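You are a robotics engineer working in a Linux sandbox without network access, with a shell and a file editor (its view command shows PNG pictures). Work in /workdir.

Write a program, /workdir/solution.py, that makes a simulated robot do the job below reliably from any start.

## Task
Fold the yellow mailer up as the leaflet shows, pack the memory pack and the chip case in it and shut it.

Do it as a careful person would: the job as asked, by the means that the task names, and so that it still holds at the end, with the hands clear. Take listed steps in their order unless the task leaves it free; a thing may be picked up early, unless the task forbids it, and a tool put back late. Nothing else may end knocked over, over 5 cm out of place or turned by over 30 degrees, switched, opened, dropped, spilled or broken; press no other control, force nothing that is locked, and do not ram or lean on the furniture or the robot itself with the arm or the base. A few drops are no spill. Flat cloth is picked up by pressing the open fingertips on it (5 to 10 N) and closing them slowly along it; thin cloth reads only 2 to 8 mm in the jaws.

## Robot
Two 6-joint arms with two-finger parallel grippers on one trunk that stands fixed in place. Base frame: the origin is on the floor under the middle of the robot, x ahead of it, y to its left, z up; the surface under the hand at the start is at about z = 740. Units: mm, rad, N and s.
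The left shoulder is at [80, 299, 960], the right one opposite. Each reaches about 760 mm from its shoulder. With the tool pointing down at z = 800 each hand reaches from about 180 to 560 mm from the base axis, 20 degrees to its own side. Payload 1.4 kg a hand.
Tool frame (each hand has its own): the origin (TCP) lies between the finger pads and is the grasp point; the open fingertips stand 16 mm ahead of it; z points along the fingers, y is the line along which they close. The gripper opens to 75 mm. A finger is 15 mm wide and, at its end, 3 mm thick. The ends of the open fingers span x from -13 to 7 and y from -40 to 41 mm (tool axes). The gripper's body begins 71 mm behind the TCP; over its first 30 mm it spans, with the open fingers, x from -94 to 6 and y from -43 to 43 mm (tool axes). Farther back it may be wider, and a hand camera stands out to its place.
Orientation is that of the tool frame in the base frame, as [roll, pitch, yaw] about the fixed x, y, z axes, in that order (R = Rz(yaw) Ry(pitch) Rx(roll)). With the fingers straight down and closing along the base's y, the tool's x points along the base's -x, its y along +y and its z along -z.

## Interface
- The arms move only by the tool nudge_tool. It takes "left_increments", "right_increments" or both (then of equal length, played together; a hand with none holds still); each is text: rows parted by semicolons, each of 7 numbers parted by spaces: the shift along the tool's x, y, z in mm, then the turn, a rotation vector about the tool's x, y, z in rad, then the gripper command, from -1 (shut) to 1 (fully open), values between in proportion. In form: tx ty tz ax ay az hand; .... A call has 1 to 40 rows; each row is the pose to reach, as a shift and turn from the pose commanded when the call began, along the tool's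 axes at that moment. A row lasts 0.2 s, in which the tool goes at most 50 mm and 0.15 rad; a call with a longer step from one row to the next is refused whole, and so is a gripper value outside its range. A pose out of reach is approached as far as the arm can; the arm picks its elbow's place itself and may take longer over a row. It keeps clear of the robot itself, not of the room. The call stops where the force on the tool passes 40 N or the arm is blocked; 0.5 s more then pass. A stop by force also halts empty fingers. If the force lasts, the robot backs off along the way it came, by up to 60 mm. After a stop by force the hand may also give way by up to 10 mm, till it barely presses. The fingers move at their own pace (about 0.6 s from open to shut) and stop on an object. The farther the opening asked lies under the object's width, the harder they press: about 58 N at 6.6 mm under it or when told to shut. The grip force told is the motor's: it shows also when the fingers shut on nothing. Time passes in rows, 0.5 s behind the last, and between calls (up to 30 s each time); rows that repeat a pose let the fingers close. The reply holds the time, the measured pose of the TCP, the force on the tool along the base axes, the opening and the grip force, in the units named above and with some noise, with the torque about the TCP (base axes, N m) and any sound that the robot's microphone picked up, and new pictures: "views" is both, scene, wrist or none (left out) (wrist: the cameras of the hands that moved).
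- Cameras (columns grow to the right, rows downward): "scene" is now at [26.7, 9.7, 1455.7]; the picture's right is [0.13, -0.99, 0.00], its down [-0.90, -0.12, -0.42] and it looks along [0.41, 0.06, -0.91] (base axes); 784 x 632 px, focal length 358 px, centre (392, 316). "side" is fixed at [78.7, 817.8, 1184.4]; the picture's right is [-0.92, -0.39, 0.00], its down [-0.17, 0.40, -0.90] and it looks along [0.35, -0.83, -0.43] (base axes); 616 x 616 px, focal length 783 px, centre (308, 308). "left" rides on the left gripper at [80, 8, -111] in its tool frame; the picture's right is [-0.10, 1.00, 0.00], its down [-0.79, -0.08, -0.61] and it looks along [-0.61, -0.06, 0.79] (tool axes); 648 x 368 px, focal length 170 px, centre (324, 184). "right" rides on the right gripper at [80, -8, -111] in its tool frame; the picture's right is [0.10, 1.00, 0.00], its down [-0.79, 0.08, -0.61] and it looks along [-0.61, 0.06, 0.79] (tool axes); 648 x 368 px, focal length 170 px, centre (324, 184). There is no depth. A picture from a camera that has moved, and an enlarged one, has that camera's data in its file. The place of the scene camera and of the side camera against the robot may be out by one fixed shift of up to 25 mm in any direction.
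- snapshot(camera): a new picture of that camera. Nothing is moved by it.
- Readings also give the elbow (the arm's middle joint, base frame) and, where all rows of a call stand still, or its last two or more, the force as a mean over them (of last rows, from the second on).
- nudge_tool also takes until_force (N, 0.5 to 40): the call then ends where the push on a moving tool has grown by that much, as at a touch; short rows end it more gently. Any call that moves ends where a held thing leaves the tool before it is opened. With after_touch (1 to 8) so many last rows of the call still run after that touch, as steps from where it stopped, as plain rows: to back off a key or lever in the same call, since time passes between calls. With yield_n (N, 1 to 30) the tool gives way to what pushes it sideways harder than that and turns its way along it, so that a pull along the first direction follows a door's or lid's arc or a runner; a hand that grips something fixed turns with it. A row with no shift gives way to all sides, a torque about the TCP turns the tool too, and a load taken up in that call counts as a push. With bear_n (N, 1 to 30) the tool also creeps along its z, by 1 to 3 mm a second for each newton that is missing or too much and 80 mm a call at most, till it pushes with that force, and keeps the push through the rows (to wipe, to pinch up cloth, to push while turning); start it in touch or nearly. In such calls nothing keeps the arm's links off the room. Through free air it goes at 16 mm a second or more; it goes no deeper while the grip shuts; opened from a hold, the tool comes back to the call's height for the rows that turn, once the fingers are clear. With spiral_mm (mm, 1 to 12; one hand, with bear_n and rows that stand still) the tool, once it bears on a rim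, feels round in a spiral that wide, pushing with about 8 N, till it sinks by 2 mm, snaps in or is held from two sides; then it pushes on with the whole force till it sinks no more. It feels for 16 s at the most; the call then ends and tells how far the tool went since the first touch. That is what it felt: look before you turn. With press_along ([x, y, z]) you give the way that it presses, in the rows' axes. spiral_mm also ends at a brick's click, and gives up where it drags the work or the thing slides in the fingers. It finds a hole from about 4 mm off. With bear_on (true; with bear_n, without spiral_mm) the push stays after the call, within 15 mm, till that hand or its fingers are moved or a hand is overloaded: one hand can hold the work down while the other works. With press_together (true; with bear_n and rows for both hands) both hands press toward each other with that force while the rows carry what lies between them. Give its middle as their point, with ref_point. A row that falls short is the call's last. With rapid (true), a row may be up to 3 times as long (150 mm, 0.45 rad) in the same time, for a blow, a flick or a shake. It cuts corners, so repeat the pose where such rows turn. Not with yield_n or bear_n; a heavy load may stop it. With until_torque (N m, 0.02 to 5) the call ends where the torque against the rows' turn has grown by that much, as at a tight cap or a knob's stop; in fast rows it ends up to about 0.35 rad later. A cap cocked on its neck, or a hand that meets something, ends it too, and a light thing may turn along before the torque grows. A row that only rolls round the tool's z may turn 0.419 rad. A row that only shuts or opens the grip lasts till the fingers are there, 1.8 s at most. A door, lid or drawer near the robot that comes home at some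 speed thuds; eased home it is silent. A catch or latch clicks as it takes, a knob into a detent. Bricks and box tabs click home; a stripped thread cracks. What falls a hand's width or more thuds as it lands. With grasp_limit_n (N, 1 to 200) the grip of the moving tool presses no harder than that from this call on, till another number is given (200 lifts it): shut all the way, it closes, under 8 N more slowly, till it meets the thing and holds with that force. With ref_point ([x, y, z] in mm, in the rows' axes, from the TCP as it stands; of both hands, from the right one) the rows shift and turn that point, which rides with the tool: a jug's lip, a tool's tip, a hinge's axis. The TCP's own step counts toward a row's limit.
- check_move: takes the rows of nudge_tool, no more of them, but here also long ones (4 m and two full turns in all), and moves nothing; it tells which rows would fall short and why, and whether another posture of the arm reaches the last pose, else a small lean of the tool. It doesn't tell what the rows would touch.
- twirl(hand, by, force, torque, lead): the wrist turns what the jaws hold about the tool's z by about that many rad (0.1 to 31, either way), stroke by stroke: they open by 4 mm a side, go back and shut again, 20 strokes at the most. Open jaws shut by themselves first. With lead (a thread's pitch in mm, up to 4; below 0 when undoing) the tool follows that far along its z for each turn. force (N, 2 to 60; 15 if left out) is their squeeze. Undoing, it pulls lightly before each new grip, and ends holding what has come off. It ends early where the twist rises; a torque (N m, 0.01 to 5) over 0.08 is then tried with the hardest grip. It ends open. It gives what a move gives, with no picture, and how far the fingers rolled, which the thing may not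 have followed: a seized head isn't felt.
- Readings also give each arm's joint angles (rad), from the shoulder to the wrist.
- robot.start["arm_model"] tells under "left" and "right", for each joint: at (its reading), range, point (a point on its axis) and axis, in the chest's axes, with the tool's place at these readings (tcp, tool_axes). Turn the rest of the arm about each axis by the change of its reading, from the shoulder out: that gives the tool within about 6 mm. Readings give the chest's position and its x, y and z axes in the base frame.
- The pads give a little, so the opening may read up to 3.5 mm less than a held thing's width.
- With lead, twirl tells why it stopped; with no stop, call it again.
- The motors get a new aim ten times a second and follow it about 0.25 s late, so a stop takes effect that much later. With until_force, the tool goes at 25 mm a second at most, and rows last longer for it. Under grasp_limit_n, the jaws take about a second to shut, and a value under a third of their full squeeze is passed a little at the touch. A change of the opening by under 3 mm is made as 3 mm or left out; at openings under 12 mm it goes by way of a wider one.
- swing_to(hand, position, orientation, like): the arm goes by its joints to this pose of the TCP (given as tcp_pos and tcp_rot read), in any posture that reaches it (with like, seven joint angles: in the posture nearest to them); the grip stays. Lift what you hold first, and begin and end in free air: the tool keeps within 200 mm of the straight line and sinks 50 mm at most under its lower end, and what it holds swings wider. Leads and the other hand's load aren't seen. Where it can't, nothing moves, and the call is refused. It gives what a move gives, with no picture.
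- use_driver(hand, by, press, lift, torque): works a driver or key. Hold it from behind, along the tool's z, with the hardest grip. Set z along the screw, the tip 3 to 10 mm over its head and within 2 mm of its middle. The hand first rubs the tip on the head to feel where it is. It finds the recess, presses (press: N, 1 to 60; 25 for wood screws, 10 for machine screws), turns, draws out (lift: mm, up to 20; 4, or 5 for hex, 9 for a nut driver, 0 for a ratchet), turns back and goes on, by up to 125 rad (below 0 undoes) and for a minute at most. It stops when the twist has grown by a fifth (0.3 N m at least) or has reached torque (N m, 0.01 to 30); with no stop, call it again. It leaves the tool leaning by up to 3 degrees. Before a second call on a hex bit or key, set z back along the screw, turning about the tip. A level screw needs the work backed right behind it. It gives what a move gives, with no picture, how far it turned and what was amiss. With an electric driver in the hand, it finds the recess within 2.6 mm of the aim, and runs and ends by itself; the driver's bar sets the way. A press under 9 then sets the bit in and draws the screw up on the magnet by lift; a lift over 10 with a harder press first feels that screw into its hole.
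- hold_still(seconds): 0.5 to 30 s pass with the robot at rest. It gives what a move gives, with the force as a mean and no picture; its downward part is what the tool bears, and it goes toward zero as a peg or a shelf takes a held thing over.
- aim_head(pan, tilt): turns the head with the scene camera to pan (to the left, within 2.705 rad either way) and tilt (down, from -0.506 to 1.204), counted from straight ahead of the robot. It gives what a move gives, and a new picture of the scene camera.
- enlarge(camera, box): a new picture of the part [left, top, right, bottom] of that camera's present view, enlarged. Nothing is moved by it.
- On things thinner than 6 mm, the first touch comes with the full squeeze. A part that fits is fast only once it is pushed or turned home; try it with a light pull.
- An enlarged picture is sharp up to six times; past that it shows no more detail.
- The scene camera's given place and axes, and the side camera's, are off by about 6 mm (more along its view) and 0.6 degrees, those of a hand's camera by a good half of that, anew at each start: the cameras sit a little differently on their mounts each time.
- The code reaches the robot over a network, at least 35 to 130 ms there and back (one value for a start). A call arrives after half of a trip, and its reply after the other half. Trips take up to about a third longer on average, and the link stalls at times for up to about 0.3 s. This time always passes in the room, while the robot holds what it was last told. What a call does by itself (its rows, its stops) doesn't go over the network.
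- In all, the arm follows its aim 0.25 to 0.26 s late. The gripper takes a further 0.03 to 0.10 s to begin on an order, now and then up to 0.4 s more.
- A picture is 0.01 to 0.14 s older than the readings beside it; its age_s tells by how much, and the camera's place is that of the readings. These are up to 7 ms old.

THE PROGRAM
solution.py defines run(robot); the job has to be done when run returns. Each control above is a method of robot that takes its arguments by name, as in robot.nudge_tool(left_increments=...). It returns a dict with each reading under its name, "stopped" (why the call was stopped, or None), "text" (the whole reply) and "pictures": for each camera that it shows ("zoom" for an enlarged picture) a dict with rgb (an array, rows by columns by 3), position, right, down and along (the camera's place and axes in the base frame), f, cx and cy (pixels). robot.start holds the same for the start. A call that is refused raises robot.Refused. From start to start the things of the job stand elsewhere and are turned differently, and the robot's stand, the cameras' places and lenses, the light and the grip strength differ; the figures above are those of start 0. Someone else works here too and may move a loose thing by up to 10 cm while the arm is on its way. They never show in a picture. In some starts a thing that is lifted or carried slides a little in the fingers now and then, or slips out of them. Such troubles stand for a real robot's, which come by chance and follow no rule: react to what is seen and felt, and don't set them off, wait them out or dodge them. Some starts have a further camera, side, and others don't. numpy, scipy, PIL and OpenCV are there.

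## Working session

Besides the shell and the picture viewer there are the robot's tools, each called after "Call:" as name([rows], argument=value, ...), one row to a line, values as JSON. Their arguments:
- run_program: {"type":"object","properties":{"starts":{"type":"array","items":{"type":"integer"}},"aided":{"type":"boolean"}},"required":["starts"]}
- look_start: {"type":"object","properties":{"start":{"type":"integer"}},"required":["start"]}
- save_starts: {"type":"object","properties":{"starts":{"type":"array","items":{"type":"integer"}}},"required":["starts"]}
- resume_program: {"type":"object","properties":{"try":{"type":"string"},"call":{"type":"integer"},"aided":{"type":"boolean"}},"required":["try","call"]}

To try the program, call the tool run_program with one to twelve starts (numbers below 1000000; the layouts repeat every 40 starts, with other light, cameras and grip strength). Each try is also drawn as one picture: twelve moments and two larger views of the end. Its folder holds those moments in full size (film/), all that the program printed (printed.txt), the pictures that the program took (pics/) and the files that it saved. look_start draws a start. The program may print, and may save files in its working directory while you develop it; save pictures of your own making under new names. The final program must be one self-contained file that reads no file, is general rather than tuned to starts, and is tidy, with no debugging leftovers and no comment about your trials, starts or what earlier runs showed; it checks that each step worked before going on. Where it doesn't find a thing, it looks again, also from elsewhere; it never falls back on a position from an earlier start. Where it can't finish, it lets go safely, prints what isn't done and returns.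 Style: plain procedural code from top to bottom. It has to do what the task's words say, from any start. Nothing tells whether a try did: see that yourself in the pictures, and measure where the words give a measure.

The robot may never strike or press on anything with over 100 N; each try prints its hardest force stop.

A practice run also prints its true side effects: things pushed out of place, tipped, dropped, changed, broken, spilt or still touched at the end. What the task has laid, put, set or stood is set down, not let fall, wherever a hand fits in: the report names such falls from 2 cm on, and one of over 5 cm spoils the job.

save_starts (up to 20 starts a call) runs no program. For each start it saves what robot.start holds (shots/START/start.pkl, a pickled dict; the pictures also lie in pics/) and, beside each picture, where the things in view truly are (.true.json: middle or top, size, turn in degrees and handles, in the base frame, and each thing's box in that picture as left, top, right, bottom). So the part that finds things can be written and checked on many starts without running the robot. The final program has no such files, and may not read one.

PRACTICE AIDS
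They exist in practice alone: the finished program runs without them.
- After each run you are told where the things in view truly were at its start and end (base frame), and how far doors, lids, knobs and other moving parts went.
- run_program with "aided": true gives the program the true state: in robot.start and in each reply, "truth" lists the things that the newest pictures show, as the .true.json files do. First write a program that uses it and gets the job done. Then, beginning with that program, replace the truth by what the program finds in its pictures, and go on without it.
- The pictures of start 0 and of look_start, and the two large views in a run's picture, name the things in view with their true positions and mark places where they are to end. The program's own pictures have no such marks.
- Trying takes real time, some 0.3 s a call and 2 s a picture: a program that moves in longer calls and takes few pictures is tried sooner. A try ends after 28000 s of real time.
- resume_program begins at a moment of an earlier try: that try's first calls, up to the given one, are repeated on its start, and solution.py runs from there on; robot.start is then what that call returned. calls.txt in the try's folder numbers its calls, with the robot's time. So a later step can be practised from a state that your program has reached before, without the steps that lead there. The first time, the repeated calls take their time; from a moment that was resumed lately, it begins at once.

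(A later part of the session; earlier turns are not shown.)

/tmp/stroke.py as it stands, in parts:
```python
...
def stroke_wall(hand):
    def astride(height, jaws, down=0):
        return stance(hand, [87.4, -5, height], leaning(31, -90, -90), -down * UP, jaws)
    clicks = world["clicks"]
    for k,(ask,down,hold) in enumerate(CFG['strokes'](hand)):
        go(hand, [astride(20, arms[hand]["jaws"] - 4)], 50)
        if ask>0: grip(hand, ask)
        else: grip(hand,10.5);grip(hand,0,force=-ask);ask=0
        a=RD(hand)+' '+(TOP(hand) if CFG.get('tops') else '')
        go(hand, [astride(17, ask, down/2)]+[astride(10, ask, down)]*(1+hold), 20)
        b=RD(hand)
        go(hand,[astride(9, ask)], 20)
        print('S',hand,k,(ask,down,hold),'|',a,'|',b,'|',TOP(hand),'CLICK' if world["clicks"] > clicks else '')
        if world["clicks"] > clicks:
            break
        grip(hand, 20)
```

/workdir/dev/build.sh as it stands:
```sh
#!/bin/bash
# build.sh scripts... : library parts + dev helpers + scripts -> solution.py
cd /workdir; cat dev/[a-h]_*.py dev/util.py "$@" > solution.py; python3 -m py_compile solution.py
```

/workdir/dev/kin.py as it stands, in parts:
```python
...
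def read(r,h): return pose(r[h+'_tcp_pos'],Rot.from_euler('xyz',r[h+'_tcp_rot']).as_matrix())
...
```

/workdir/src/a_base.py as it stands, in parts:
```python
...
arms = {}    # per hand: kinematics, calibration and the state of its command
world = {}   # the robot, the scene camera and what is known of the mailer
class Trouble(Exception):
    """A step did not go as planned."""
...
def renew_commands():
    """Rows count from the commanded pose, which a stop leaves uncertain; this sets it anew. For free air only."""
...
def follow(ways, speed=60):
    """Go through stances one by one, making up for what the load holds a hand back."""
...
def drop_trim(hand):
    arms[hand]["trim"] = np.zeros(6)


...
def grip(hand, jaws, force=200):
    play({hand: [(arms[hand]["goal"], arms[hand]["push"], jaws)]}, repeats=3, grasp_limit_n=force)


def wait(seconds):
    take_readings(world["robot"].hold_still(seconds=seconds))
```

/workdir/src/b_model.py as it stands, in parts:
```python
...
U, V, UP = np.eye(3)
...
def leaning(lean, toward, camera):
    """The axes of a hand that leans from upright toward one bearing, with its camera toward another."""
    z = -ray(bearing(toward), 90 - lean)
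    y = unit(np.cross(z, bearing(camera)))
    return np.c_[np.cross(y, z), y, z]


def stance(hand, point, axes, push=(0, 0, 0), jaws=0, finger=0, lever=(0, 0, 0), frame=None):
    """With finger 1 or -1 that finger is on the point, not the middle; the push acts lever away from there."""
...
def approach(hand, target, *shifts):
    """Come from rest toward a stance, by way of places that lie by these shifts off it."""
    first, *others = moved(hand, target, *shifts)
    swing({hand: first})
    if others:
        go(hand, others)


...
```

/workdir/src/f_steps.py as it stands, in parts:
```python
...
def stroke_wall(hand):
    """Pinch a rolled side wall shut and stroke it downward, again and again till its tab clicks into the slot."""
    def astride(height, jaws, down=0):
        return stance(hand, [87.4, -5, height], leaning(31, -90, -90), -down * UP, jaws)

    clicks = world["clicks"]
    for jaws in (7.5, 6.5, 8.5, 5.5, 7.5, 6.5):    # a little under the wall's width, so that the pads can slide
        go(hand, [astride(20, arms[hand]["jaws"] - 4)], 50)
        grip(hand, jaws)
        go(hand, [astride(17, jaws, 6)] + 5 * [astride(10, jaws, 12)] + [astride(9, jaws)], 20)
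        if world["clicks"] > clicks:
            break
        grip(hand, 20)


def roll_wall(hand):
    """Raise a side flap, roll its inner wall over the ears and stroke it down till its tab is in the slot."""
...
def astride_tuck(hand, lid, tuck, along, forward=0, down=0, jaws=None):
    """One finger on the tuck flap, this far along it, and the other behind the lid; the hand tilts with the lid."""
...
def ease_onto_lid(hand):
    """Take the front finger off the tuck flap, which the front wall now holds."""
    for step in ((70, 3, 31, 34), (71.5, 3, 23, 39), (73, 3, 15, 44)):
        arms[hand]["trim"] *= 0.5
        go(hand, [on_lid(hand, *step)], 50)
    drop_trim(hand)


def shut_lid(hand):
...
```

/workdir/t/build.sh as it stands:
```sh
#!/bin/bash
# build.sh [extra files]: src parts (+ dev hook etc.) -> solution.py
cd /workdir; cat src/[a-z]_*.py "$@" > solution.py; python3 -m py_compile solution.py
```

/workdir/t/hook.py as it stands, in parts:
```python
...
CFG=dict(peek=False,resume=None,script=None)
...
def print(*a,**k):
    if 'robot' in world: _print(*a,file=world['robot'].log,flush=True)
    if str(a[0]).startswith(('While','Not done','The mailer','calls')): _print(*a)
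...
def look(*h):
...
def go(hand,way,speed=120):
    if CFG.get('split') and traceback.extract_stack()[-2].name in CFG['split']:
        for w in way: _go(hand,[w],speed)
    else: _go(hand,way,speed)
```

```bash
cd /workdir; grep -h '^S ' runs/118_*/log.txt | cut -c1-150 | sed 's/(7.5, 12, 4)//'; for s in 134 36; do python3 t/lg.py 118_start$s | cut -c1-150 | grep -v '^S '; done
```

```text
S left 0  | u89.1 v-5.1 z21.2 Fz3 gap8.7 N33  | u89.0 v-7.7 z18.1 Fz26 gap8.7 N33 | o=90.2 w=70.3 i=109.7 
S left 1 (6.5, 12, 4) | u88.6 v-4.6 z22.4 Fz0 gap8.7 N36  | u88.9 v-7.4 z18.1 Fz26 gap8.7 N36 | o=90.2 w=69.8 i=110.2 
S left 2 (8.5, 12, 4) | u89.0 v-2.3 z23.5 Fz0 gap8.7 N29  | u88.1 v-5.6 z19.4 Fz25 gap8.7 N29 | o=90.2 w=70.7 i=109.4 
S left 3 (5.5, 12, 4) | u89.1 v-2.5 z23.3 Fz-1 gap8.7 N36  | u88.0 v-6.1 z18.8 Fz26 gap8.7 N36 | o=90.2 w=69.5 i=110.6 
S left 4  | u88.6 v-3.0 z23.3 Fz-0 gap9.0 N18  | u88.7 v-5.6 z18.1 Fz23 gap9.0 N19 | o=90.0 w=80.6 i=99.8 CLICK
S right 0  | u87.6 v-4.1 z20.3 Fz5 gap8.7 N33  | u86.9 v-6.5 z17.5 Fz25 gap8.7 N33 | o=90.0 w=71.1 i=109.0 
S right 1 (6.5, 12, 4) | u87.1 v-3.6 z21.2 Fz-0 gap8.7 N36  | u86.9 v-6.6 z17.5 Fz25 gap8.7 N36 | o=90.0 w=70.0 i=110.1 
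S right 2 (8.5, 12, 4) | u87.3 v-4.1 z20.7 Fz-1 gap8.7 N26  | u87.3 v-6.8 z17.2 Fz23 gap8.7 N26 | o=90.0 w=71.3 i=108.8 
S right 3 (5.5, 12, 4) | u86.9 v-3.0 z22.1 Fz0 gap8.7 N36  | u87.4 v-5.4 z18.6 Fz24 gap8.7 N36 | o=90.1 w=72.0 i=108.2 
S right 4  | u87.1 v-3.8 z21.7 Fz1 gap8.7 N35  | u87.1 v-6.5 z18.0 Fz25 gap8.7 N35 | o=90.0 w=71.0 i=109.1 
S right 5 (6.5, 12, 4) | u88.0 v-3.9 z21.4 Fz1 gap8.7 N35  | u87.5 v-7.0 z17.6 Fz26 gap8.7 N35 | o=90.1 w=70.1 i=110.0 
S right 0  | u88.2 v-5.5 z21.1 Fz4 gap8.7 N34  | u87.8 v-8.2 z18.6 Fz26 gap8.7 N34 | o=90.1 w=69.3 i=110.7 
S right 1 (6.5, 12, 4) | u87.5 v-4.9 z22.4 Fz-0 gap8.7 N34  | u87.4 v-7.5 z18.6 Fz27 gap8.7 N35 | o=90.1 w=69.1 i=111.0 
S right 2 (8.5, 12, 4) | u88.0 v-4.2 z22.5 Fz0 gap9.0 N9  | u87.8 v-6.3 z7.3 Fz14 gap9.3 N10 | o=89.8 w=81.8 i=98.6 CLICK
S left 0  | u88.5 v-3.0 z21.2 Fz5 gap8.6 N30  | u89.2 v-5.0 z19.0 Fz25 gap8.6 N31 | o=90.0 w=70.8 i=109.3 
S left 1 (6.5, 12, 4) | u88.0 v-2.7 z21.7 Fz-1 gap8.8 N17  | u89.3 v-4.0 z16.9 Fz23 gap9.2 N18 | o=89.8 w=82.6 i=97.8 CLICK
S right 0  | u87.0 v-3.4 z19.6 Fz5 gap9.2 N9  | u87.5 v-5.5 z8.0 Fz16 gap9.4 N10 | o=89.7 w=83.2 i=97.2 CLICK
S left 0  | u88.2 v-3.2 z21.6 Fz6 gap9.0 N11  | u89.2 v-4.6 z15.9 Fz22 gap9.1 N19 | o=90.0 w=82.3 i=98.2 CLICK
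S right 0  | u87.2 v-3.8 z20.3 Fz4 gap8.6 N32  | u89.4 v-5.0 z18.7 Fz24 gap8.7 N32 | o=90.0 w=70.5 i=109.6 
S right 1 (6.5, 12, 4) | u87.8 v-3.9 z20.7 Fz-0 gap8.6 N34  | u89.1 v-5.7 z18.5 Fz25 gap8.6 N34 | o=90.0 w=70.7 i=109.4 
S right 2 (8.5, 12, 4) | u88.0 v-3.7 z19.4 Fz-1 gap8.8 N25  | u89.5 v-5.4 z17.4 Fz23 gap8.8 N26 | o=90.0 w=72.9 i=107.3 
S right 3 (5.5, 12, 4) | u87.7 v-4.3 z20.3 Fz-0 gap8.6 N37  | u90.0 v-5.4 z18.4 Fz24 gap8.6 N37 | o=90.0 w=73.2 i=107.0 
S right 4  | u88.0 v-2.6 z21.1 Fz0 gap9.2 N10  | u89.3 v-3.4 z12.4 Fz19 gap9.3 N15 | o=89.9 w=81.1 i=99.3 CLICK
S left 0  | u88.2 v-4.4 z20.9 Fz5 gap8.6 N37  | u87.0 v-7.4 z16.8 Fz25 gap8.6 N37 | o=90.0 w=70.2 i=109.9 
S left 1 (6.5, 12, 4) | u87.1 v-2.4 z22.3 Fz1 gap8.6 N38  | u86.9 v-5.7 z16.9 Fz24 gap8.6 N38 | o=90.1 w=69.5 i=110.5 
S left 2 (8.5, 12, 4) | u87.1 v-2.7 z20.3 Fz-1 gap8.8 N19  | u86.9 v-5.6 z14.6 Fz22 gap8.8 N21 | o=90.0 w=74.7 i=105.6 
S left 3 (5.5, 12, 4) | u87.1 v-3.3 z22.4 Fz0 gap8.6 N39  | u86.5 v-6.1 z16.7 Fz26 gap8.6 N40 | o=90.0 w=74.8 i=105.5 
S left 4  | u87.6 v-2.4 z20.9 Fz1 gap9.1 N11  | u87.0 v-5.3 z12.6 Fz20 gap9.1 N16 | o=90.0 w=81.1 i=99.3 CLICK
S right 0  | u86.5 v-5.6 z21.7 Fz5 gap9.1 N11  | u87.0 v-6.8 z13.5 Fz20 gap9.4 N16 | o=90.0 w=81.2 i=99.2 CLICK
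S left 0  | u88.7 v-3.6 z20.1 Fz4 gap8.8 N18  | u88.8 v-6.3 z16.3 Fz23 gap9.1 N18 | o=90.0 w=80.6 i=99.8 CLICK
S right 0  | u87.9 v-4.6 z20.6 Fz6 gap9.1 N13  | u87.4 v-6.7 z14.1 Fz21 gap9.4 N15 | o=90.0 w=81.9 i=98.5 CLICK
S left 0  | u89.0 v-4.9 z21.3 Fz4 gap8.6 N34  | u89.7 v-6.7 z18.4 Fz27 gap8.6 N33 | o=90.3 w=70.6 i=109.5 
S left 1 (6.5, 12, 4) | u88.7 v-1.7 z21.3 Fz0 gap8.6 N37  | u89.4 v-3.9 z16.9 Fz24 gap8.6 N36 | o=90.2 w=68.8 i=111.2 
S left 2 (8.5, 12, 4) | u88.7 v-3.1 z19.1 Fz-2 gap8.8 N18  | u89.2 v-5.6 z14.2 Fz22 gap9.0 N19 | o=90.0 w=74.7 i=105.5 
S left 3 (5.5, 12, 4) | u88.5 v-2.0 z22.1 Fz1 gap8.6 N35  | u88.6 v-4.5 z18.0 Fz25 gap8.6 N35 | o=90.0 w=74.9 i=105.4 
S left 4  | u88.6 v-3.2 z21.5 Fz-1 gap8.6 N35  | u89.2 v-5.7 z17.3 Fz25 gap8.6 N34 | o=90.1 w=74.7 i=105.6 
S left 5 (6.5, 12, 4) | u88.3 v-1.7 z22.0 Fz0 gap8.6 N34  | u89.2 v-3.8 z17.6 Fz25 gap8.6 N34 | o=90.0 w=74.4 i=105.8 
S right 0  | u87.9 v-5.0 z20.9 Fz4 gap8.8 N20  | u87.0 v-7.4 z15.8 Fz23 gap9.0 N20 | o=90.0 w=80.9 i=99.5 CLICK
S left 0  | u87.7 v-3.6 z21.2 Fz5 gap8.6 N34  | u88.9 v-5.6 z19.9 Fz26 gap8.6 N33 | o=90.0 w=71.1 i=109.1 
S left 1 (6.5, 12, 4) | u86.7 v-2.8 z21.8 Fz-1 gap8.8 N18  | u88.4 v-4.0 z17.0 Fz23 gap8.8 N25 | o=90.0 w=82.4 i=98.0 CLICK
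S right 0  | u87.6 v-3.8 z21.6 Fz5 gap9.0 N8  | u85.9 v-6.1 z10.7 Fz16 gap9.2 N14 | o=89.7 w=81.0 i=99.4 CLICK
S left 0  | u87.7 v-4.6 z21.4 Fz4 gap8.8 N31  | u89.3 v-5.9 z19.2 Fz26 gap8.8 N32 | o=90.1 w=72.5 i=107.7 
S left 1 (6.5, 12, 4) | u88.2 v-3.5 z21.1 Fz-1 gap8.8 N34  | u89.0 v-5.5 z18.5 Fz26 gap8.8 N34 | o=90.1 w=74.9 i=105.4 
S left 2 (8.5, 12, 4) | u87.7 v-2.2 z22.1 Fz0 gap8.8 N28  | u89.1 v-4.2 z18.5 Fz26 gap8.8 N29 | o=90.0 w=81.5 i=98.9 CLICK
S right 0  | u88.0 v-3.2 z20.5 Fz4 gap9.2 N10  | u89.4 v-4.4 z9.9 Fz18 gap9.2 N16 | o=89.8 w=82.8 i=97.7 CLICK
S left 0  | u88.4 v-4.6 z20.5 Fz5 gap9.2 N10  | u87.4 v-7.2 z10.5 Fz16 gap9.2 N11 | o=89.9 w=82.4 i=98.0 CLICK
S right 0  | u87.6 v-4.3 z20.5 Fz3 gap8.5 N34  | u86.7 v-7.1 z18.0 Fz25 gap8.5 N35 | o=90.0 w=70.5 i=109.6 
S right 1 (6.5, 12, 4) | u87.7 v-3.8 z21.5 Fz0 gap8.5 N36  | u87.5 v-6.1 z18.0 Fz26 gap8.5 N36 | o=90.0 w=72.3 i=107.8 
S right 2 (8.5, 12, 4) | u86.6 v-1.3 z23.2 Fz-0 gap8.8 N32  | u86.3 v-4.0 z19.5 Fz25 gap8.8 N33 | o=90.1 w=74.3 i=105.9 
S right 3 (5.5, 12, 4) | u87.5 v-1.5 z22.0 Fz-0 gap8.8 N38  | u87.2 v-4.4 z18.5 Fz25 gap8.8 N37 | o=90.1 w=75.5 i=104.8 
S right 4  | u87.5 v-3.9 z20.4 Fz-0 gap9.2 N11  | u88.0 v-5.5 z9.9 Fz16 gap9.2 N11 | o=89.9 w=83.2 i=97.2 CLICK
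S left 0  | u87.9 v-4.5 z21.3 Fz4 gap8.5 N32  | u87.8 v-7.2 z18.5 Fz26 gap8.9 N32 | o=90.0 w=70.4 i=109.7 
S left 1 (6.5, 12, 4) | u87.4 v-3.6 z22.8 Fz-0 gap8.5 N35  | u88.1 v-5.8 z18.6 Fz26 gap8.5 N34 | o=90.1 w=69.9 i=110.1 
S left 2 (8.5, 12, 4) | u87.6 v-2.5 z23.4 Fz0 gap8.9 N25  | u88.1 v-4.7 z19.3 Fz26 gap8.9 N26 | o=90.3 w=67.3 i=112.6 
S left 3 (5.5, 12, 4) | u87.3 v-2.1 z23.3 Fz0 gap8.5 N35  | u88.3 v-4.3 z19.3 Fz26 gap8.5 N35 | o=90.2 w=68.8 i=111.2 
S left 4  | u88.5 v-2.3 z19.7 Fz-1 gap8.9 N18  | u87.8 v-5.2 z14.5 Fz21 gap8.9 N18 | o=89.8 w=78.4 i=102.0 
S left 5 (6.5, 12, 4) | u87.7 v-3.6 z19.3 Fz-1 gap8.9 N26  | u88.4 v-6.0 z15.5 Fz22 gap8.9 N26 | o=89.8 w=78.4 i=102.0 
S right 0  | u86.7 v-5.5 z21.4 Fz3 gap8.5 N33  | u88.6 v-6.7 z19.5 Fz27 gap8.9 N33 | o=90.0 w=70.8 i=109.3 
S right 1 (6.5, 12, 4) | u87.0 v-4.8 z21.7 Fz-1 gap8.5 N37  | u88.0 v-6.8 z19.1 Fz25 gap8.5 N37 | o=90.1 w=70.2 i=109.9 
S right 2 (8.5, 12, 4) | u87.2 v-3.1 z22.7 Fz0 gap8.9 N24  | u88.4 v-5.0 z20.1 Fz26 gap8.9 N24 | o=90.1 w=69.8 i=110.3 
S right 3 (5.5, 12, 4) | u87.2 v-3.9 z20.3 Fz-0 gap8.5 N36  | u88.2 v-6.0 z17.8 Fz24 gap8.5 N36 | o=90.0 w=70.4 i=109.7 
S right 4  | u87.5 v-2.0 z21.1 Fz-0 gap8.5 N30  | u88.8 v-3.8 z19.0 Fz25 gap8.9 N31 | o=90.0 w=69.4 i=110.7 
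S right 5 (6.5, 12, 4) | u86.7 v-2.0 z21.7 Fz-0 gap8.5 N36  | u88.0 v-4.1 z19.2 Fz26 gap8.5 N36 | o=90.0 w=68.5 i=111.5 
S right 0  | u86.0 v-3.3 z21.6 Fz3 gap8.5 N32  | u87.5 v-4.6 z19.9 Fz25 gap8.5 N33 | o=90.2 w=69.4 i=110.7 
S right 1 (6.5, 12, 4) | u85.7 v-3.0 z21.3 Fz-1 gap8.5 N36  | u87.7 v-3.9 z18.5 Fz25 gap8.5 N36 | o=90.0 w=68.2 i=111.8 
S right 2 (8.5, 12, 4) | u86.0 v-2.3 z20.8 Fz-2 gap8.9 N18  | u87.5 v-4.1 z17.5 Fz22 gap8.9 N18 | o=89.9 w=80.1 i=100.3 CLICK
S left 0  | u89.0 v-4.2 z20.6 Fz5 gap9.1 N10  | u88.5 v-6.1 z13.0 Fz20 gap9.4 N15 | o=90.0 w=82.4 i=98.0 CLICK
S right 0  | u87.8 v-5.1 z20.3 Fz4 gap8.8 N31  | u89.7 v-6.5 z19.2 Fz27 gap8.8 N32 | o=90.0 w=71.9 i=108.2 
S right 1 (6.5, 12, 4) | u87.6 v-3.0 z22.2 Fz1 gap8.8 N32  | u90.2 v-5.3 z19.5 Fz27 gap8.8 N32 | o=90.0 w=73.2 i=107.0 
S right 2 (8.5, 12, 4) | u88.1 v-2.5 z23.6 Fz0 gap8.8 N28  | u90.3 v-4.3 z20.4 Fz26 gap8.8 N28 | o=90.0 w=76.1 i=104.2 
S right 3 (5.5, 12, 4) | u87.4 v-2.2 z22.1 Fz0 gap8.8 N33  | u89.7 v-4.1 z20.3 Fz27 gap8.8 N34 | o=90.0 w=77.2 i=103.2 
S right 4  | u87.4 v-3.0 z22.4 Fz0 gap8.8 N33  | u89.9 v-4.6 z20.6 Fz26 gap8.8 N33 | o=89.9 w=77.5 i=102.8 
S right 5 (6.5, 12, 4) | u88.0 v-1.8 z23.4 Fz-2 gap8.8 N34  | u90.1 v-3.5 z21.3 Fz26 gap8.8 N34 | o=90.0 w=78.1 i=102.3 
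S left 0  | u87.3 v-4.6 z20.2 Fz4 gap8.6 N32  | u88.2 v-6.1 z18.0 Fz24 gap8.6 N33 | o=90.1 w=70.3 i=109.7 
S left 1 (6.5, 12, 4) | u87.6 v-4.4 z21.6 Fz0 gap8.6 N35  | u88.3 v-6.3 z18.5 Fz25 gap8.6 N36 | o=90.1 w=69.8 i=110.3 
S left 2 (8.5, 12, 4) | u87.3 v-4.7 z20.6 Fz-0 gap8.6 N31  | u88.7 v-6.2 z17.7 Fz24 gap8.6 N31 | o=90.0 w=71.0 i=109.1 
S left 3 (5.5, 12, 4) | u87.8 v-4.1 z19.4 Fz1 gap8.6 N37  | u88.0 v-6.6 z16.6 Fz25 gap8.6 N38 | o=90.0 w=71.9 i=108.3 
S left 4  | u87.2 v-3.9 z20.2 Fz-2 gap9.0 N9  | u88.5 v-5.4 z6.0 Fz13 gap9.2 N10 | o=89.7 w=80.8 i=99.5 CLICK
S right 0  | u87.1 v-3.0 z22.8 Fz4 gap8.6 N33  | u85.1 v-6.4 z18.3 Fz25 gap8.6 N32 | o=90.0 w=71.0 i=109.1 
S right 1 (6.5, 12, 4) | u87.2 v-2.1 z22.1 Fz0 gap8.6 N34  | u85.2 v-5.8 z16.4 Fz25 gap8.6 N34 | o=90.0 w=73.2 i=107.0 
S right 2 (8.5, 12, 4) | u86.9 v-2.0 z22.8 Fz1 gap8.8 N30  | u84.7 v-5.7 z17.1 Fz25 gap8.8 N30 | o=90.0 w=75.7 i=104.6 
S right 3 (5.5, 12, 4) | u86.1 v-2.7 z22.3 Fz0 gap8.6 N37  | u85.3 v-6.1 z17.1 Fz24 gap8.6 N37 | o=90.0 w=76.0 i=104.3 
S right 4  | u87.1 v-3.9 z22.0 Fz0 gap9.2 N10  | u85.2 v-7.2 z6.9 Fz13 gap9.2 N10 | o=89.7 w=81.8 i=98.6 CLICK
== 118_start134
blank [352.7 69.3] -70 t2w [3.8 14. ]
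L23 find calibrate arms: [353 69] -70 
 hold chip case 47.4 [-8.7 0.1 3.6] tilt 0
 hold chip case 47.4 [-8.3 1.1 2.9] tilt 0
L58 put chip case aside: [351 56] -70 
L71 slide to middle: [362 10] -44 
L83 slide to middle: [383 0] -44 
L116 slide to middle: [383 0] -44 
L132 feel of card: [383 0] -44 
L155 lift back wall: [377 2] -89 fr=49 ba=40 
L179 raise back wall: [381 1] -88 fr=83 ba=86 li=4 lfe=-7 lbe=-16 rfe=-7 rbe=-14 
L203 fold right ears: [382 1] -88 fr=73 ba=70 rfe=91 rbe=91 
L227 fold left ears: [382 1] -88 lfe=90 lbe=92 
L243 set back wall upright: [382 1] -88 fr=83 ba=86 tu=-2 
L252 lift side flaps: [383 0] -88 li=14 lo=2 rt=2 ri=19 
 click stroke_wall
L302 roll left side wall: [385 1] -89 fr=87 li=87 lo=90 lt=93 
L314 press side wall home: [385 1] -89 tu=0 rw=2 
L371 roll right side wall: [387 1] -88 rt=47 ri=61 ro=52 
 click stroke_wall
L406 roll right side wall: [389 1] -87 ba=88 rt=93 ri=86 ro=90 
L418 press side wall home: [389 0] -87 ri=88 
 hold memory pack 35.4 [-3.3 -2.5 4.6] tilt 0
 hold memory pack 35.4 [-4.5 -1.5 3.7] tilt 16
 hold memory pack 35.4 [-4.9 -0.9 4.2] tilt 16
L448 pack memory pack: [384 0] -87 tu=-2 
 packed memory pack 45 c0.25 [3.6 5.3] 92 err [-1.1 0.1]
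 hold chip case 47.4 [-7.9 0.2 11.3] tilt 0
 hold chip case 47.4 [-9.5 -0.4 11.3] tilt 0
 hold chip case 47.4 [-10.5 -0.3 12.3] tilt 0
L476 pack chip case: [384 0] -87 
 packed chip case 45 c0.52 [-2.8 10.5] 3 err [1.1 -0.2]
L507 fold right wing: [381 -0] -89 rw=90 
L537 fold left wing: [383 -1] -90 lw=88 
L554 fold tuck flap: [382 1] -90 tu=36 
L579 shut shut lid: [358 -9 ] -86 ba=93 tu=84 
L605 shut shut lid: [357 -12] -86 tu=86 
The mailer is folded, packed and shut.
== 118_start36
blank [266.8 -11.9] -79 t2w [-9.8 -18.7]
L23 find calibrate arms: [266 -11] -79 
 hold chip case 47.4 [-11.8 -1.3 1.5] tilt 0
 hold chip case 47.4 [-12.9 0.6 0.9] tilt 0
L53 put chip case aside: [277 2] -79 
L66 slide to middle: [361 15] -50 
L78 slide to middle: [378 -1] -42 
L111 slide to middle: [378 -1] -42 
L127 feel of card: [378 -1] -42 
L150 lift back wall: [377 3] -89 fr=49 ba=40 
L174 raise back wall: [385 2] -87 fr=82 ba=84 li=6 lfe=-6 lbe=-16 rfe=-7 rbe=-16 
L198 fold right ears: [385 2] -87 fr=74 ba=71 li=4 rfe=91 rbe=90 
L222 fold left ears: [385 2] -87 fr=72 ba=68 lfe=91 lbe=95 
L238 set back wall upright: [385 2] -86 fr=83 ba=87 
L247 lift side flaps: [385 1] -86 lt=18 ri=18 
L304 roll left side wall: [387 2] -87 li=95 lt=84 lo=90 
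 click press_wall
L316 press side wall home: [387 2] -87 fr=87 ba=89 li=91 lt=89 tu=-4 rw=-2 
L373 roll right side wall: [389 1] -86 ri=84 ro=54 rt=33 
 click stroke_wall
L408 roll right side wall: [391 3] -86 ri=88 ro=89 rt=93 
L424 press side wall home: [384 1 ] -90 
L436 press side wall home: [383 0] -89 
 hold memory pack 35.1 [0.6 0.6 5.9] tilt 0
 hold memory pack 35.1 [-2.5 -1.6 2.8] tilt 16
 hold memory pack 35.1 [-2.4 0.2 4.2] tilt 16
L467 pack memory pack: [381 0] -89 
 packed memory pack 45 c0.27 [0. 7.] 91 err [-1.2 -0.4]
 hold chip case 47.4 [-7.1 2.7 9.7] tilt 0
 hold chip case 47.4 [-9.1 -0.4 9.2] tilt 1
 hold chip case 47.4 [-9.1 -2. 11.4] tilt 3
L496 pack chip case: [381 0] -89 
 packed chip case 45 c0.65 [0. 10.6] 0 err [1.7 -0.4]
L527 fold right wing: [383 -0] -90 ba=87 rw=88 
L557 fold left wing: [381 -2] -90 lw=89 
L574 fold tuck flap: [381 -0] -90 tu=36 
L598 shut shut lid: [384 -2] -89 ba=93 tu=86 
The mailer is folded, packed and shut.
```

```bash
cd /workdir; cat > /tmp/c.py <<'E'
def stroke_wall(hand):
    def astride(height, jaws, down=0):
        return stance(hand, [87.4, -5, height], leaning(31, -90, -90), -down * UP, jaws)
    go(hand, [astride(20, arms[hand]["jaws"] - 4)], 50)
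    def N():
        m=world['robot'].move;return '%.0f(%.1f)'%(m[hand+'_finger_force'],m[hand+'_finger_gap'])
    grip(hand,7.5)
    def trial(name,f,n=6):
        o=[]
        for k in range(n): f();o.append(N())
        print(name,' '.join(o))
    for a in(7.5,8.5,9.2):
        trial('16->%s'%a,lambda:(grip(hand,16),grip(hand,a)))
    for a in(7,8):
        trial('13->%s'%a,lambda:(grip(hand,13),grip(hand,a)))
    for a,F in((7.5,7),(7.5,12),(7.5,4),(0,2)):
        trial('16->%s lim %s'%(a,F),lambda:(grip(hand,16),grip(hand,a,F)))
    for a in(7.5,8.3):
        trial('4->%s'%a,lambda:(grip(hand,4),grip(hand,a)),4)
    for a in(6.5,7.5):
        trial('16,11->%s'%a,lambda:(grip(hand,16),grip(hand,11),grip(hand,a)))
    raise Trouble('end')
def script():
    try: renew_commands();roll_wall('left')
    except Trouble: pass
CFG.update(resume='113_start93/ck_255.pkl',script=script)
E
t/build.sh t/hook.py /tmp/stroke.py /tmp/c.py
```

```text
(no output)
```

Call:
resume_program(try="113_start93", call=255, aided=true)

```text
start 93: the program ran to its end; ended at 861 s after 179 calls; force stops 0; side effects: mailer is still touched; mailer left side is still touched; mailer left inner is still touched; picture: runs/119_start93/film.png
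truly, at the start (base frame, mm): yellow mailer middle [433.0, -126.0, 741.0], turned -94.0 degrees; memory pack middle [420.0, 244.0, 748.0], turned 52.0 degrees; yellow mailer inside top [437.0, -127.0, 743.0], turned -94.0 degrees; chip case middle [498.0, -434.0, 748.0], turned -22.0 degrees; yellow mailer right inner wall middle [419.0, -311.0, 741.0], turned to -0.0 degrees (shut 90.0, open 0.0); yellow mailer right wall top middle [422.0, -279.0, 741.0], turned to -0.0 degrees (shut 90.0, open 0.0); yellow mailer right front ear middle [345.0, -230.0, 741.0], turned to -0.0 degrees (shut 90.0, open 0.0); yellow mailer right outer wall middle [424.0, -246.0, 741.0], turned to -0.0 degrees (shut 90.0, open 0.0)
truly, at the end (base frame, mm): yellow mailer middle [385.0, 5.0, 741.0], turned -89.0 degrees; memory pack middle [415.0, 372.0, 748.0], turned -1.0 degrees; yellow mailer inside top [389.0, 6.0, 743.0], turned -89.0 degrees; chip case middle [498.0, -434.0, 748.0], turned -22.0 degrees; yellow mailer left inner wall middle [383.0, 90.0, 774.0], turned to 111.5 degrees (shut 90.0, open 0.0); yellow mailer left outer wall middle [383.0, 96.0, 771.0], turned to 90.3 degrees (shut 90.0, open 0.0); yellow mailer left front ear middle [350.0, 92.0, 772.0], turned to 89.8 degrees (shut 90.0, open 0.0); yellow mailer left wall top middle [383.0, 93.0, 802.0], turned to 68.5 degrees (shut 90.0, open 0.0); yellow mailer left back ear middle [414.0, 94.0, 771.0], turned to 89.8 degrees (shut 90.0, open 0.0); yellow mailer right front ear middle [354.0, -83.0, 772.0], turned to 88.5 degrees (shut 90.0, open 0.0); yellow mailer front wall middle [330.0, 4.0, 770.0], turned to 83.1 degrees (shut 90.0, open 0.0); yellow mailer right back ear middle [418.0, -81.0,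 771.0], turned to 89.9 degrees (shut 90.0, open 0.0); yellow mailer back wall middle [439.0, 7.0, 771.0], turned to 85.6 degrees (shut 90.0, open 0.0); yellow mailer right outer wall middle [387.0, -115.0, 744.0], turned to 5.8 degrees (shut 90.0, open 0.0); yellow mailer left lid wing middle [443.0, 108.0, 850.0], turned to -0.8 degrees (shut 90.0, open 0.0); yellow mailer right wall top middle [388.0, -147.0, 748.0], turned to 8.1 degrees (shut 90.0, open 0.0)
truly, parts that move: yellow mailer right inner wall turns from 90 (shut) to 0 (open) degrees: -0 at the start, -0 to 1 on the way, 1 at the end; yellow mailer right wall top turns from 90 (shut) to 0 (open) degrees: -0 at the start, -0 to 8.4 on the way, 8.1 at the end; yellow mailer right front ear turns from 90 (shut) to 0 (open) degrees: -0 at the start, -0 to 88.7 on the way, 88.5 at the end; yellow mailer right outer wall turns from 90 (shut) to 0 (open) degrees: -0 at the start, -0 to 6 on the way, 5.8 at the end; yellow mailer left inner wall turns from 90 (shut) to 0 (open) degrees: 1 at the start, 1 to 112 on the way, 111.5 at the end; yellow mailer left wall top turns from 90 (shut) to 0 (open) degrees: 9 at the start, 9 to 91 on the way, 68.5 at the end; yellow mailer left lid wing turns from 90 (shut) to 0 (open) degrees: -1 at the start, -1 to -0.8 on the way, -0.8 at the end; yellow mailer left outer wall turns from 90 (shut) to 0 (open) degrees: 4.9 at the start, 4.9 to 90.5 on the way, 90.3 at the end
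calls 434 clock 860.9 clicks 0
```

```bash
cd /workdir; cat $(ls -d runs/*|tail -1)/log.txt | cut -c1-220
```

```text
16->7.5 35(8.7) 10(9.0) 35(8.7) 10(9.0) 35(8.7) 9(9.0)
   call 288 ['trial', 'grip'] ['stopped in row 4 (left hand): the held thing left the tool; the commanded pose is now the measured one']
   call 295 ['trial', 'grip'] ['stopped in row 4 (left hand): the held thing left the tool; the commanded pose is now the measured one']
16->8.5 4(9.3) 26(8.7) 8(9.0) 4(9.3) 25(8.7) 8(9.0)
16->9.2 4(9.3) 3(9.3) 3(9.3) 2(9.3) 3(9.3) 3(9.3)
13->7 13(9.0) 16(9.0) 34(8.7) 10(9.0) 14(9.0) 16(9.0)
13->8 7(9.3) 27(8.7) 8(9.0) 34(8.7) 9(9.0) 34(8.7)
16->7.5 lim 7 8(9.0) 17(9.0) 6(9.3) 7(9.0) 33(8.7) 23(8.7)
16->7.5 lim 12 33(8.7) 23(8.7) 20(8.7) 20(8.7) 20(8.7) 34(8.7)
16->7.5 lim 4 6(9.3) 2(9.3) 3(11.0) 3(9.3) 33(8.7) 3(10.1)
16->0 lim 2 3(9.3) 3(11.0) 2(12.2) 2(12.8) 3(12.5) 2(12.8)
4->7.5 39(8.4) 39(8.4) 39(8.4) 39(8.4)
4->8.3 38(8.4) 39(8.4) 39(8.4) 39(8.4)
16,11->6.5 17(9.0) 22(8.7) 24(8.7) 15(9.0) 24(8.7) 20(8.7)
16,11->7.5 15(9.0) 14(9.0) 11(9.0) 12(9.0) 13(9.0) 14(9.0)
calls 434 clock 860.9 clicks 0
```

```bash
cd /workdir; python3 - <<'E'
p='src/f_steps.py';s=open(p).read()
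a=s.index('    for jaws in (7.5, 6.5, 8.5');b=s.index('        if world["clicks"] > clicks:')
s=s[:a]+'''    for jaws in 3 * (7.5, 8, 7):
        go(hand, [astride(20, arms[hand]["jaws"] - 4)], 50)
        # The pads have to slide. Jaws that shut in one go would bite too hard for that.
        grip(hand, jaws + 3.5)
        grip(hand, jaws)
        go(hand, [astride(17, jaws, 6)] + 5 * [astride(10, jaws, 12)] + [astride(9, jaws)], 20)
'''+s[b:]
open(p,'w').write(s)
E
sed -i 's/if ask>0: grip(hand, ask)/if ask>0: grip(hand,ask+3.5);grip(hand, ask)/' /tmp/stroke.py
tail -12 runs/118_start134/log.txt | cut -c1-260; grep -h 'shut the lid' runs/118_*/log.txt | sed 's/fr=.*ba=/ba=/; s/lfe.*//' | cut -c1-200; ls runs/118_start134/pics | tail -5
```

```text
  hold chip case 47.4 [-7.9  0.2 11.3] tilt 0
  hold chip case 47.4 [-9.5 -0.4 11.3] tilt 0
  hold chip case 47.4 [-10.5  -0.3  12.3] tilt 0
L476 991s [pack the chip case] [384.9   0.6] -87.9 moved [0.  0.2] 0.0 fr=88 ba=88 li=3 tu=-2 lfe=90 lbe=92 lo=90 lt=93 li=87 rfe=91 rbe=91 rw=2 ro=90 rt=93 ri=88 
  packed chip case 45 c0.52 [-2.8 10.5] 3 err [ 1.1 -0.2]
L507 1057s [fold the right wing] [381.9  -0.5] -89.8 moved [0.5 1.9] 0.2 fr=88 ba=88 li=3 tu=-3 lfe=90 lbe=92 lo=90 lt=93 li=87 rfe=91 rbe=91 rw=90 ro=90 rt=93 ri=88 
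L537 1124s [fold the left wing] [383.5  -1.8] -90.8 moved [1.8 3.5] -0.8 fr=88 ba=88 li=3 tu=-2 lfe=90 lbe=92 lw=88 lo=90 lt=93 li=87 rfe=91 rbe=91 rw=90 ro=90 rt=93 ri=87 
L554 1164s [fold the tuck flap] [382.8   1.5] -90.3 moved [-3.2 -0.8] 0.5 fr=88 ba=88 li=8 tu=36 lfe=90 lbe=92 lw=88 lo=90 lt=93 li=87 rfe=91 rbe=91 rw=90 ro=90 rt=93 ri=87 
L579 1218s [shut the lid] [358.2  -9. ] -86.8 moved [ 10.6 -24.4] 3.5 fr=88 ba=93 li=39 tu=84 lfe=90 lbe=92 lw=88 lo=90 lt=93 li=87 rfe=91 rbe=91 rw=90 ro=90 rt=93 ri=87 
L605 1283s [shut the lid] [357.  -12.2] -86.4 moved [ 3.1 -1.4] 0.4 fr=87 ba=93 li=88 tu=86 lfe=90 lbe=92 lw=88 lo=90 lt=93 li=87 rfe=91 rbe=91 rw=90 ro=90 rt=93 ri=87 
The mailer is folded, packed and shut.
calls 605 clock 1283.8 clicks 2
L579 1218s [shut the lid] [358.2  -9. ] -86.8 moved [ 10.6 -24.4] 3.5 ba=93 li=39 tu=84 
L605 1283s [shut the lid] [357.  -12.2] -86.4 moved [ 3.1 -1.4] 0.4 ba=93 li=88 tu=86 
L486 1041s [shut the lid] [383.5   1.2] -90.0 moved [1.  3.5] -0.0 ba=93 li=88 tu=86 
L499 1053s [shut the lid] [387.1   2.1] -89.8 moved [0.8 5. ] 0.0 ba=91 li=92 tu=84 
L533 1092s [shut the lid] [386.4   5.4] -91.2 moved [-2.8  1.2] -0.7 ba=93 li=88 tu=86 
L471 1032s [shut the lid] [384.    4.2] -90.8 moved [-1.  3.] -0.4 ba=93 li=89 tu=86 
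L552 1164s [shut the lid] [382.7   5.8] -90.6 moved [-4.2 -1.3] -0.2 ba=93 li=87 tu=86 
L486 1025s [shut the lid] [386.8   4.6] -92.3 moved [-2.5  2.7] -2.0 ba=93 li=88 tu=87 
L516 1098s [shut the lid] [384.    3.2] -89.9 moved [-1.2  4. ] -0.1 ba=93 li=86 tu=87 
L509 1085s [shut the lid] [387.1  -0.3] -89.8 moved [0.5 8. ] 0.0 ba=93 li=88 tu=87 
L598 1266s [shut the lid] [384.   -2.1] -89.8 moved [1.2 3. ] 0.8 ba=93 li=88 tu=86 
L531 1139s [shut the lid] [391.2  -1.3] -88.9 moved [1.5 7.2] 1.1 ba=93 li=88 tu=86 
L545 1145s [shut the lid] [387.3   5.5] -90.0 moved [-2.   3.5] -0.7 ba=93 li=89 tu=86 
637_zoom.png
638_zoom.json
638_zoom.png
665_zoom.json
665_zoom.png
```

```bash
cd /workdir; cat t/tr.py; cat > /tmp/c.py <<'E'
def script():
    renew_commands();shut_lid('right');look('lid','tuck')
CFG.update(resume='118_start134/ck_554.pkl',script=script,trace=['lower_upright_lid','ease_onto_lid','shut_lid'],split=['shut_lid'],zoom=((0,0,80),130),only=['lid','tuck','back','front'])
E
t/build.sh t/hook.py /tmp/c.py; ls runs/118_start134/pics | grep -v zoom | sed 's/.*_//' | sort | uniq -c
```

```text
# compact view of a traced log
import sys,re,glob
d=sorted(glob.glob('/workdir/runs/*_start*'))[-1] if len(sys.argv)<2 else sys.argv[1]
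t=open(d+'/log.txt').read()
t=re.sub(r'\n\s+(left|right) goal',lambda m:' '+m[1][0]+' g',t);t=re.sub(r'\n\s+Z\d+',' |',t);t=t.replace(' tilt 0','');t=re.sub(r' +',' ',t).replace('[ ','[').replace(' ]',']')
print(d);print('\n'.join(l[:230] for l in t.split('\n')))
     16 left.json
     16 left.png
     20 right.json
     20 right.png
      2 scene.json
      2 scene.png
      1 side.json
      1 side.png
```

Call:
resume_program(try="118_start134", call=554, aided=true)

```text
start 134: the program ran to its end; ended at 1216 s after 45 calls; force stops 0; side effects: none; picture: runs/120_start134/film.png
truly, at the start (base frame, mm): yellow mailer middle [349.0, 56.0, 741.0], turned -70.0 degrees; memory pack middle [398.0, 359.0, 748.0], turned 29.0 degrees; yellow mailer inside top [353.0, 58.0, 743.0], turned -70.0 degrees; chip case middle [363.0, -221.0, 748.0], turned -4.0 degrees; yellow mailer right front ear middle [312.0, -74.0, 741.0], turned to -0.0 degrees (shut 90.0, open 0.0); yellow mailer right outer wall middle [390.0, -57.0, 741.0], turned to -0.0 degrees (shut 90.0, open 0.0); yellow mailer right wall top middle [402.0, -88.0, 741.0], turned to -0.0 degrees (shut 90.0, open 0.0); yellow mailer right inner wall middle [413.0, -118.0, 741.0], turned to -0.0 degrees (shut 90.0, open 0.0); yellow mailer front wall middle [273.0, 29.0, 741.0], turned to 0.0 degrees (shut 90.0, open 0.0); yellow mailer right back ear middle [461.0, -19.0, 741.0], turned to 0.0 degrees (shut 90.0, open 0.0); yellow mailer left outer wall middle [307.0, 170.0, 741.0], turned to -0.0 degrees (shut 90.0, open 0.0); yellow mailer left wall top middle [296.0, 200.0, 741.0], turned to -0.0 degrees (shut 90.0, open 0.0); yellow mailer left front ear middle [236.0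, 132.0, 741.0], turned to -0.0 degrees (shut 90.0, open 0.0); yellow mailer left inner wall middle [285.0, 230.0, 741.0], turned to -0.0 degrees (shut 90.0, open 0.0); yellow mailer left back ear middle [386.0, 187.0, 741.0], turned to 0.0 degrees (shut 90.0, open 0.0); yellow mailer back wall middle [425.0, 84.0, 741.0], turned to -0.0 degrees (shut 90.0, open 0.0)
truly, at the end (base frame, mm): yellow mailer middle [384.0, 4.0, 741.0], turned -92.0 degrees; memory pack middle [390.0, 0.0, 751.0], turned -91.0 degrees; yellow mailer inside top [388.0, 4.0, 743.0], turned -92.0 degrees; chip case middle [393.0, 5.0, 767.0], turned 0.0 degrees; yellow mailer left wall top middle [386.0, 92.0, 800.0], turned to 91.2 degrees (shut 90.0, open 0.0); yellow mailer left front ear middle [357.0, 93.0, 770.0], turned to 89.4 degrees (shut 90.0, open 0.0); yellow mailer right wall top middle [381.0, -84.0, 800.0], turned to 93.9 degrees (shut 90.0, open 0.0); yellow mailer right front ear middle [352.0, -83.0, 770.0], turned to 89.4 degrees (shut 90.0, open 0.0); yellow mailer left outer wall middle [387.0, 95.0, 771.0], turned to 89.5 degrees (shut 90.0, open 0.0); yellow mailer right outer wall middle [381.0, -87.0, 771.0], turned to 89.5 degrees (shut 90.0, open 0.0); yellow mailer left inner wall middle [386.0, 88.0, 772.0], turned to 88.1 degrees (shut 90.0, open 0.0); yellow mailer left lid wing middle [387.0, 84.0, 777.0], turned to 89.0 degrees (shut 90.0, open 0.0); yellow mailer right inner wall middle [381.0, -80.0, 771.0], turned to 85.4 degrees (shut 90.0, open 0.0); yellow mailer right lid wing middle [382.0, -76.0, 777.0], turned to 89.4 degrees (shut 90.0, open 0.0); yellow mailer left back ear middle [415.0, 91.0, 769.0], turned to 89.5 degrees (shut 90.0, open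 0.0); yellow mailer right back ear middle [409.0, -84.0, 769.0], turned to 89.5 degrees (shut 90.0, open 0.0)
truly, parts that move: yellow mailer right front ear turns from 90 (shut) to 0 (open) degrees: -0 at the start, -23.1 to 155.3 on the way, 89.4 at the end; yellow mailer right outer wall turns from 90 (shut) to 0 (open) degrees: -0 at the start, -0.1 to 90.4 on the way, 89.5 at the end; yellow mailer right wall top turns from 90 (shut) to 0 (open) degrees: -0 at the start, -0.2 to 94.8 on the way, 93.9 at the end; yellow mailer right inner wall turns from 90 (shut) to 0 (open) degrees: -0 at the start, -0 to 111.1 on the way, 85.4 at the end; yellow mailer front wall turns from 90 (shut) to 0 (open) degrees: 0 at the start, -4.1 to 146.9 on the way, 89.2 at the end; yellow mailer right back ear turns from 90 (shut) to 0 (open) degrees: 0 at the start, -37.1 to 157.2 on the way, 89.5 at the end; yellow mailer left outer wall turns from 90 (shut) to 0 (open) degrees: -0 at the start, -0.1 to 90.5 on the way, 89.5 at the end; yellow mailer left wall top turns from 90 (shut) to 0 (open) degrees: -0 at the start, -0 to 92.4 on the way, 91.2 at the end
calls 599 clock 1216.0 clicks 2
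```

```bash
cd /workdir; python3 t/tr.py | cut -c1-220
```

```text
/workdir/runs/120_start134
T557 lower_upright_lid:1496 r g [145. 29. 193.2] is [143.5 29.9 193.5] F [2.3 -8.1 -2.5] gap 38.4 0.1 | [-0. -0.8] 0.0 ba=91 tu=41 lbe=89
T559 lower_upright_lid:1496 r g [15. 39. 193.2] is [15.1 40.4 192.6] F [6.1 -8.1 -2.3] gap 38.4 0.1 | [-0. -0.8] 0.0 ba=91 li=2 tu=41 lbe=89
T561 lower_upright_lid:1498 r g [15. 34. 179.1] is [16.5 37.9 180.7] F [-4.1 8.5 3.] gap 38.4 0.0 | [-0. -0.8] 0.0 ba=91 li=5 tu=48 lbe=89
T563 lower_upright_lid:1498 r g [15. 24.4 169.4] is [16.3 27.7 170.4] F [-4.3 8.1 4.5] gap 38.4 0.5 | [-0. -0.8] 0.0 ba=91 tu=62 lbe=89
T565 lower_upright_lid:1498 r g [15. 18.1 155.7] is [16.4 19.6 157.2] F [-2.7 6.4 7.4] gap 38.7 0.5 | [-0. -0.8] 0.0 ba=91 li=13 tu=82 lbe=89
T567 lower_upright_lid:1498 r g [15. 17.6 145.] is [16.9 18.7 145.] F [0.7 -1.1 8.9] gap 38.7 0.6 | [-0. -0.8] 0.0 ba=91 li=15 tu=105 lbe=89
T569 lower_upright_lid:1500 r g [15. 16. 137.] is [16.9 20.6 137.1] F [-0.7 1.4 7.7] gap 27.9 1.0 | [-0. -0.8] 0.0 ba=91 tu=125 lbe=89
T572 lower_upright_lid:1503 r g [15. -0.6 124.7] is [16.2 13.1 127.6] F [-3.4 9.3 5.] gap 29.1 4.2 | [-0. -0.8] 0.0 ba=91 li=15 tu=133 lbe=89
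T574 lower_upright_lid:1503 r g [15. -10.3 115.8] is [17.4 -18.8 113.8] F [-2.9 5.9 4.2] gap 29.1 3.0 | [0.8 -9.9] -0.2 ba=91 li=37 tu=127 lbe=89
T576 lower_upright_lid:1503 r g [15. -18.4 105.4] is [18. -28.8 101.2] F [-3.9 4.2 5.2] gap 29.1 2.8 | [0.8 -9.9] -0.2 ba=91 li=50 tu=125 lbe=89
T578 lower_upright_lid:1503 r g [15. -24.1 95.2] is [17.5 -33.1 89.1] F [-3.2 3.4 1.3] gap 29.1 2.7 | [-0.5 -7.2] -0.8 ba=91 li=60 tu=124 lbe=89
T580 lower_upright_lid:1503 r g [15. -28. 85.7] is [16.3 -31.6 79.9] F [1. -0.5 6.1] gap 29.1 1.8 | [-1.5 -2.2] -0.8 ba=91 li=67 tu=122 lbe=89
T582 lower_upright_lid:1503 r g [15. -30. 78.7] is [16.2 -32.2 73.6] F [-0.1 -0.2 6.4] gap 29.1 2.9 | [-1.5 -0.3] -1.1 ba=91 li=72 tu=122 lbe=89
T584 ease_onto_lid:1525 r g [15. -29.1 76.9] is [14.9 -29.8 73.3] F [3.5 -2.8 1.9] gap 32.4 3.1 | [-3. 4.1] -1.6 ba=91 li=73 tu=109 lbe=89
T586 ease_onto_lid:1525 r g [15. -33. 76.4] is [14.8 -35.5 74.1] F [3.3 -3.7 2.4] gap 40.2 0.8 | [-2.5 3.2] -1.8 ba=91 li=73 tu=102 lbe=89
T588 ease_onto_lid:1525 r g [15. -36.7 76.7] is [14.9 -37. 75.8] F [4.4 -4.4 1.1] gap 43.2 0.9 | [-2.5 3.2] -1.8 ba=91 li=73 tu=102 lbe=89
T590 shut_lid:1536 r g [15. -39.6 71.7] is [15.3 -40.3 67.6] F [3.4 -5.3 1.5] gap 43.2 0.0 | [-2.5 3.2] -1.8 ba=91 li=84 tu=95 lbe=89
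T592 shut_lid:1536 r g [15. -40.5 62.] is [15.2 -40.9 58.3] F [-1.2 1.9 10.1] gap 43.2 0.0 | [-2.5 3.2] -1.8 ba=91 li=91 tu=88 lbe=89
T595 shut_lid:1538 r g [165. -40.5 142.] is [164.7 -40.2 143.7] F [-1.8 5.6 -0.4] gap 43.2 0.1 | [-2.5 3.2] -1.8 ba=91 li=91 tu=88 lbe=89
T597 shut_lid:1538 r g [387.3 -150.7 190.] is [387.3 -150.4 191.5] F [-0. 6.1 1.4] gap 0.0 41.9 | [-2.6 3.4] -1.8 ba=91 li=91 tu=88 lbe=90
L599 1216s [fold the tuck flap] [386.5 4.2] -92.1 moved [-2.8 3.7] -1.8 fr=88 ba=93 li=87 tu=86 lfe=90 lbe=92 lw=88 lo=90 lt=93 li=87 rfe=91 rbe=91 rw=90 ro=90 rt=93 ri=87 
calls 599 clock 1216.0 clicks 2
```

```bash
cd /workdir; cat > /tmp/c.py <<'E'
def lower_upright_lid(hand):
    approach(hand, astride_tuck(hand, 5, 42, 33, jaws=38), (130, -10, 10), (30, -10, 25), (0, 0, 10))
    steps = [(6, 50, 0.3, 1), (9, 65, 1, 3), (12, 85, 2, 4.5), (14, 102, 2.3, 5)]
    follow({hand: [astride_tuck(hand, lid, tuck, 33, forward, down, 38) for lid, tuck, forward, down in steps]})
    drop_trim(hand)
    go(hand, [astride_tuck(hand, 16, 117, 32.5, 1.5, 4.5)], 60)
    wait(4)
    for lid,f,down in [(23,-1.5,6),(31,-2,6),(40,-1,5)]: go(hand,[astride_tuck(hand, lid, 116, 29, f, down)],60)
    steps = [(49, 4), (57, 4), (64, 4), (69, 4)]
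    follow({hand: [astride_tuck(hand, lid, 116, 29, 0, down) for lid, down in steps]})
    ease_onto_lid(hand)
def script():
    renew_commands();shut_lid('right');look('lid','tuck')
CFG.update(resume='118_start134/ck_554.pkl',script=script,trace=['lower_upright_lid','ease_onto_lid','shut_lid'],split=['shut_lid'],zoom=((0,0,80),130),only=['lid','tuck','back','front'])
E
t/build.sh t/hook.py /tmp/c.py
```

```text
(no output)
```

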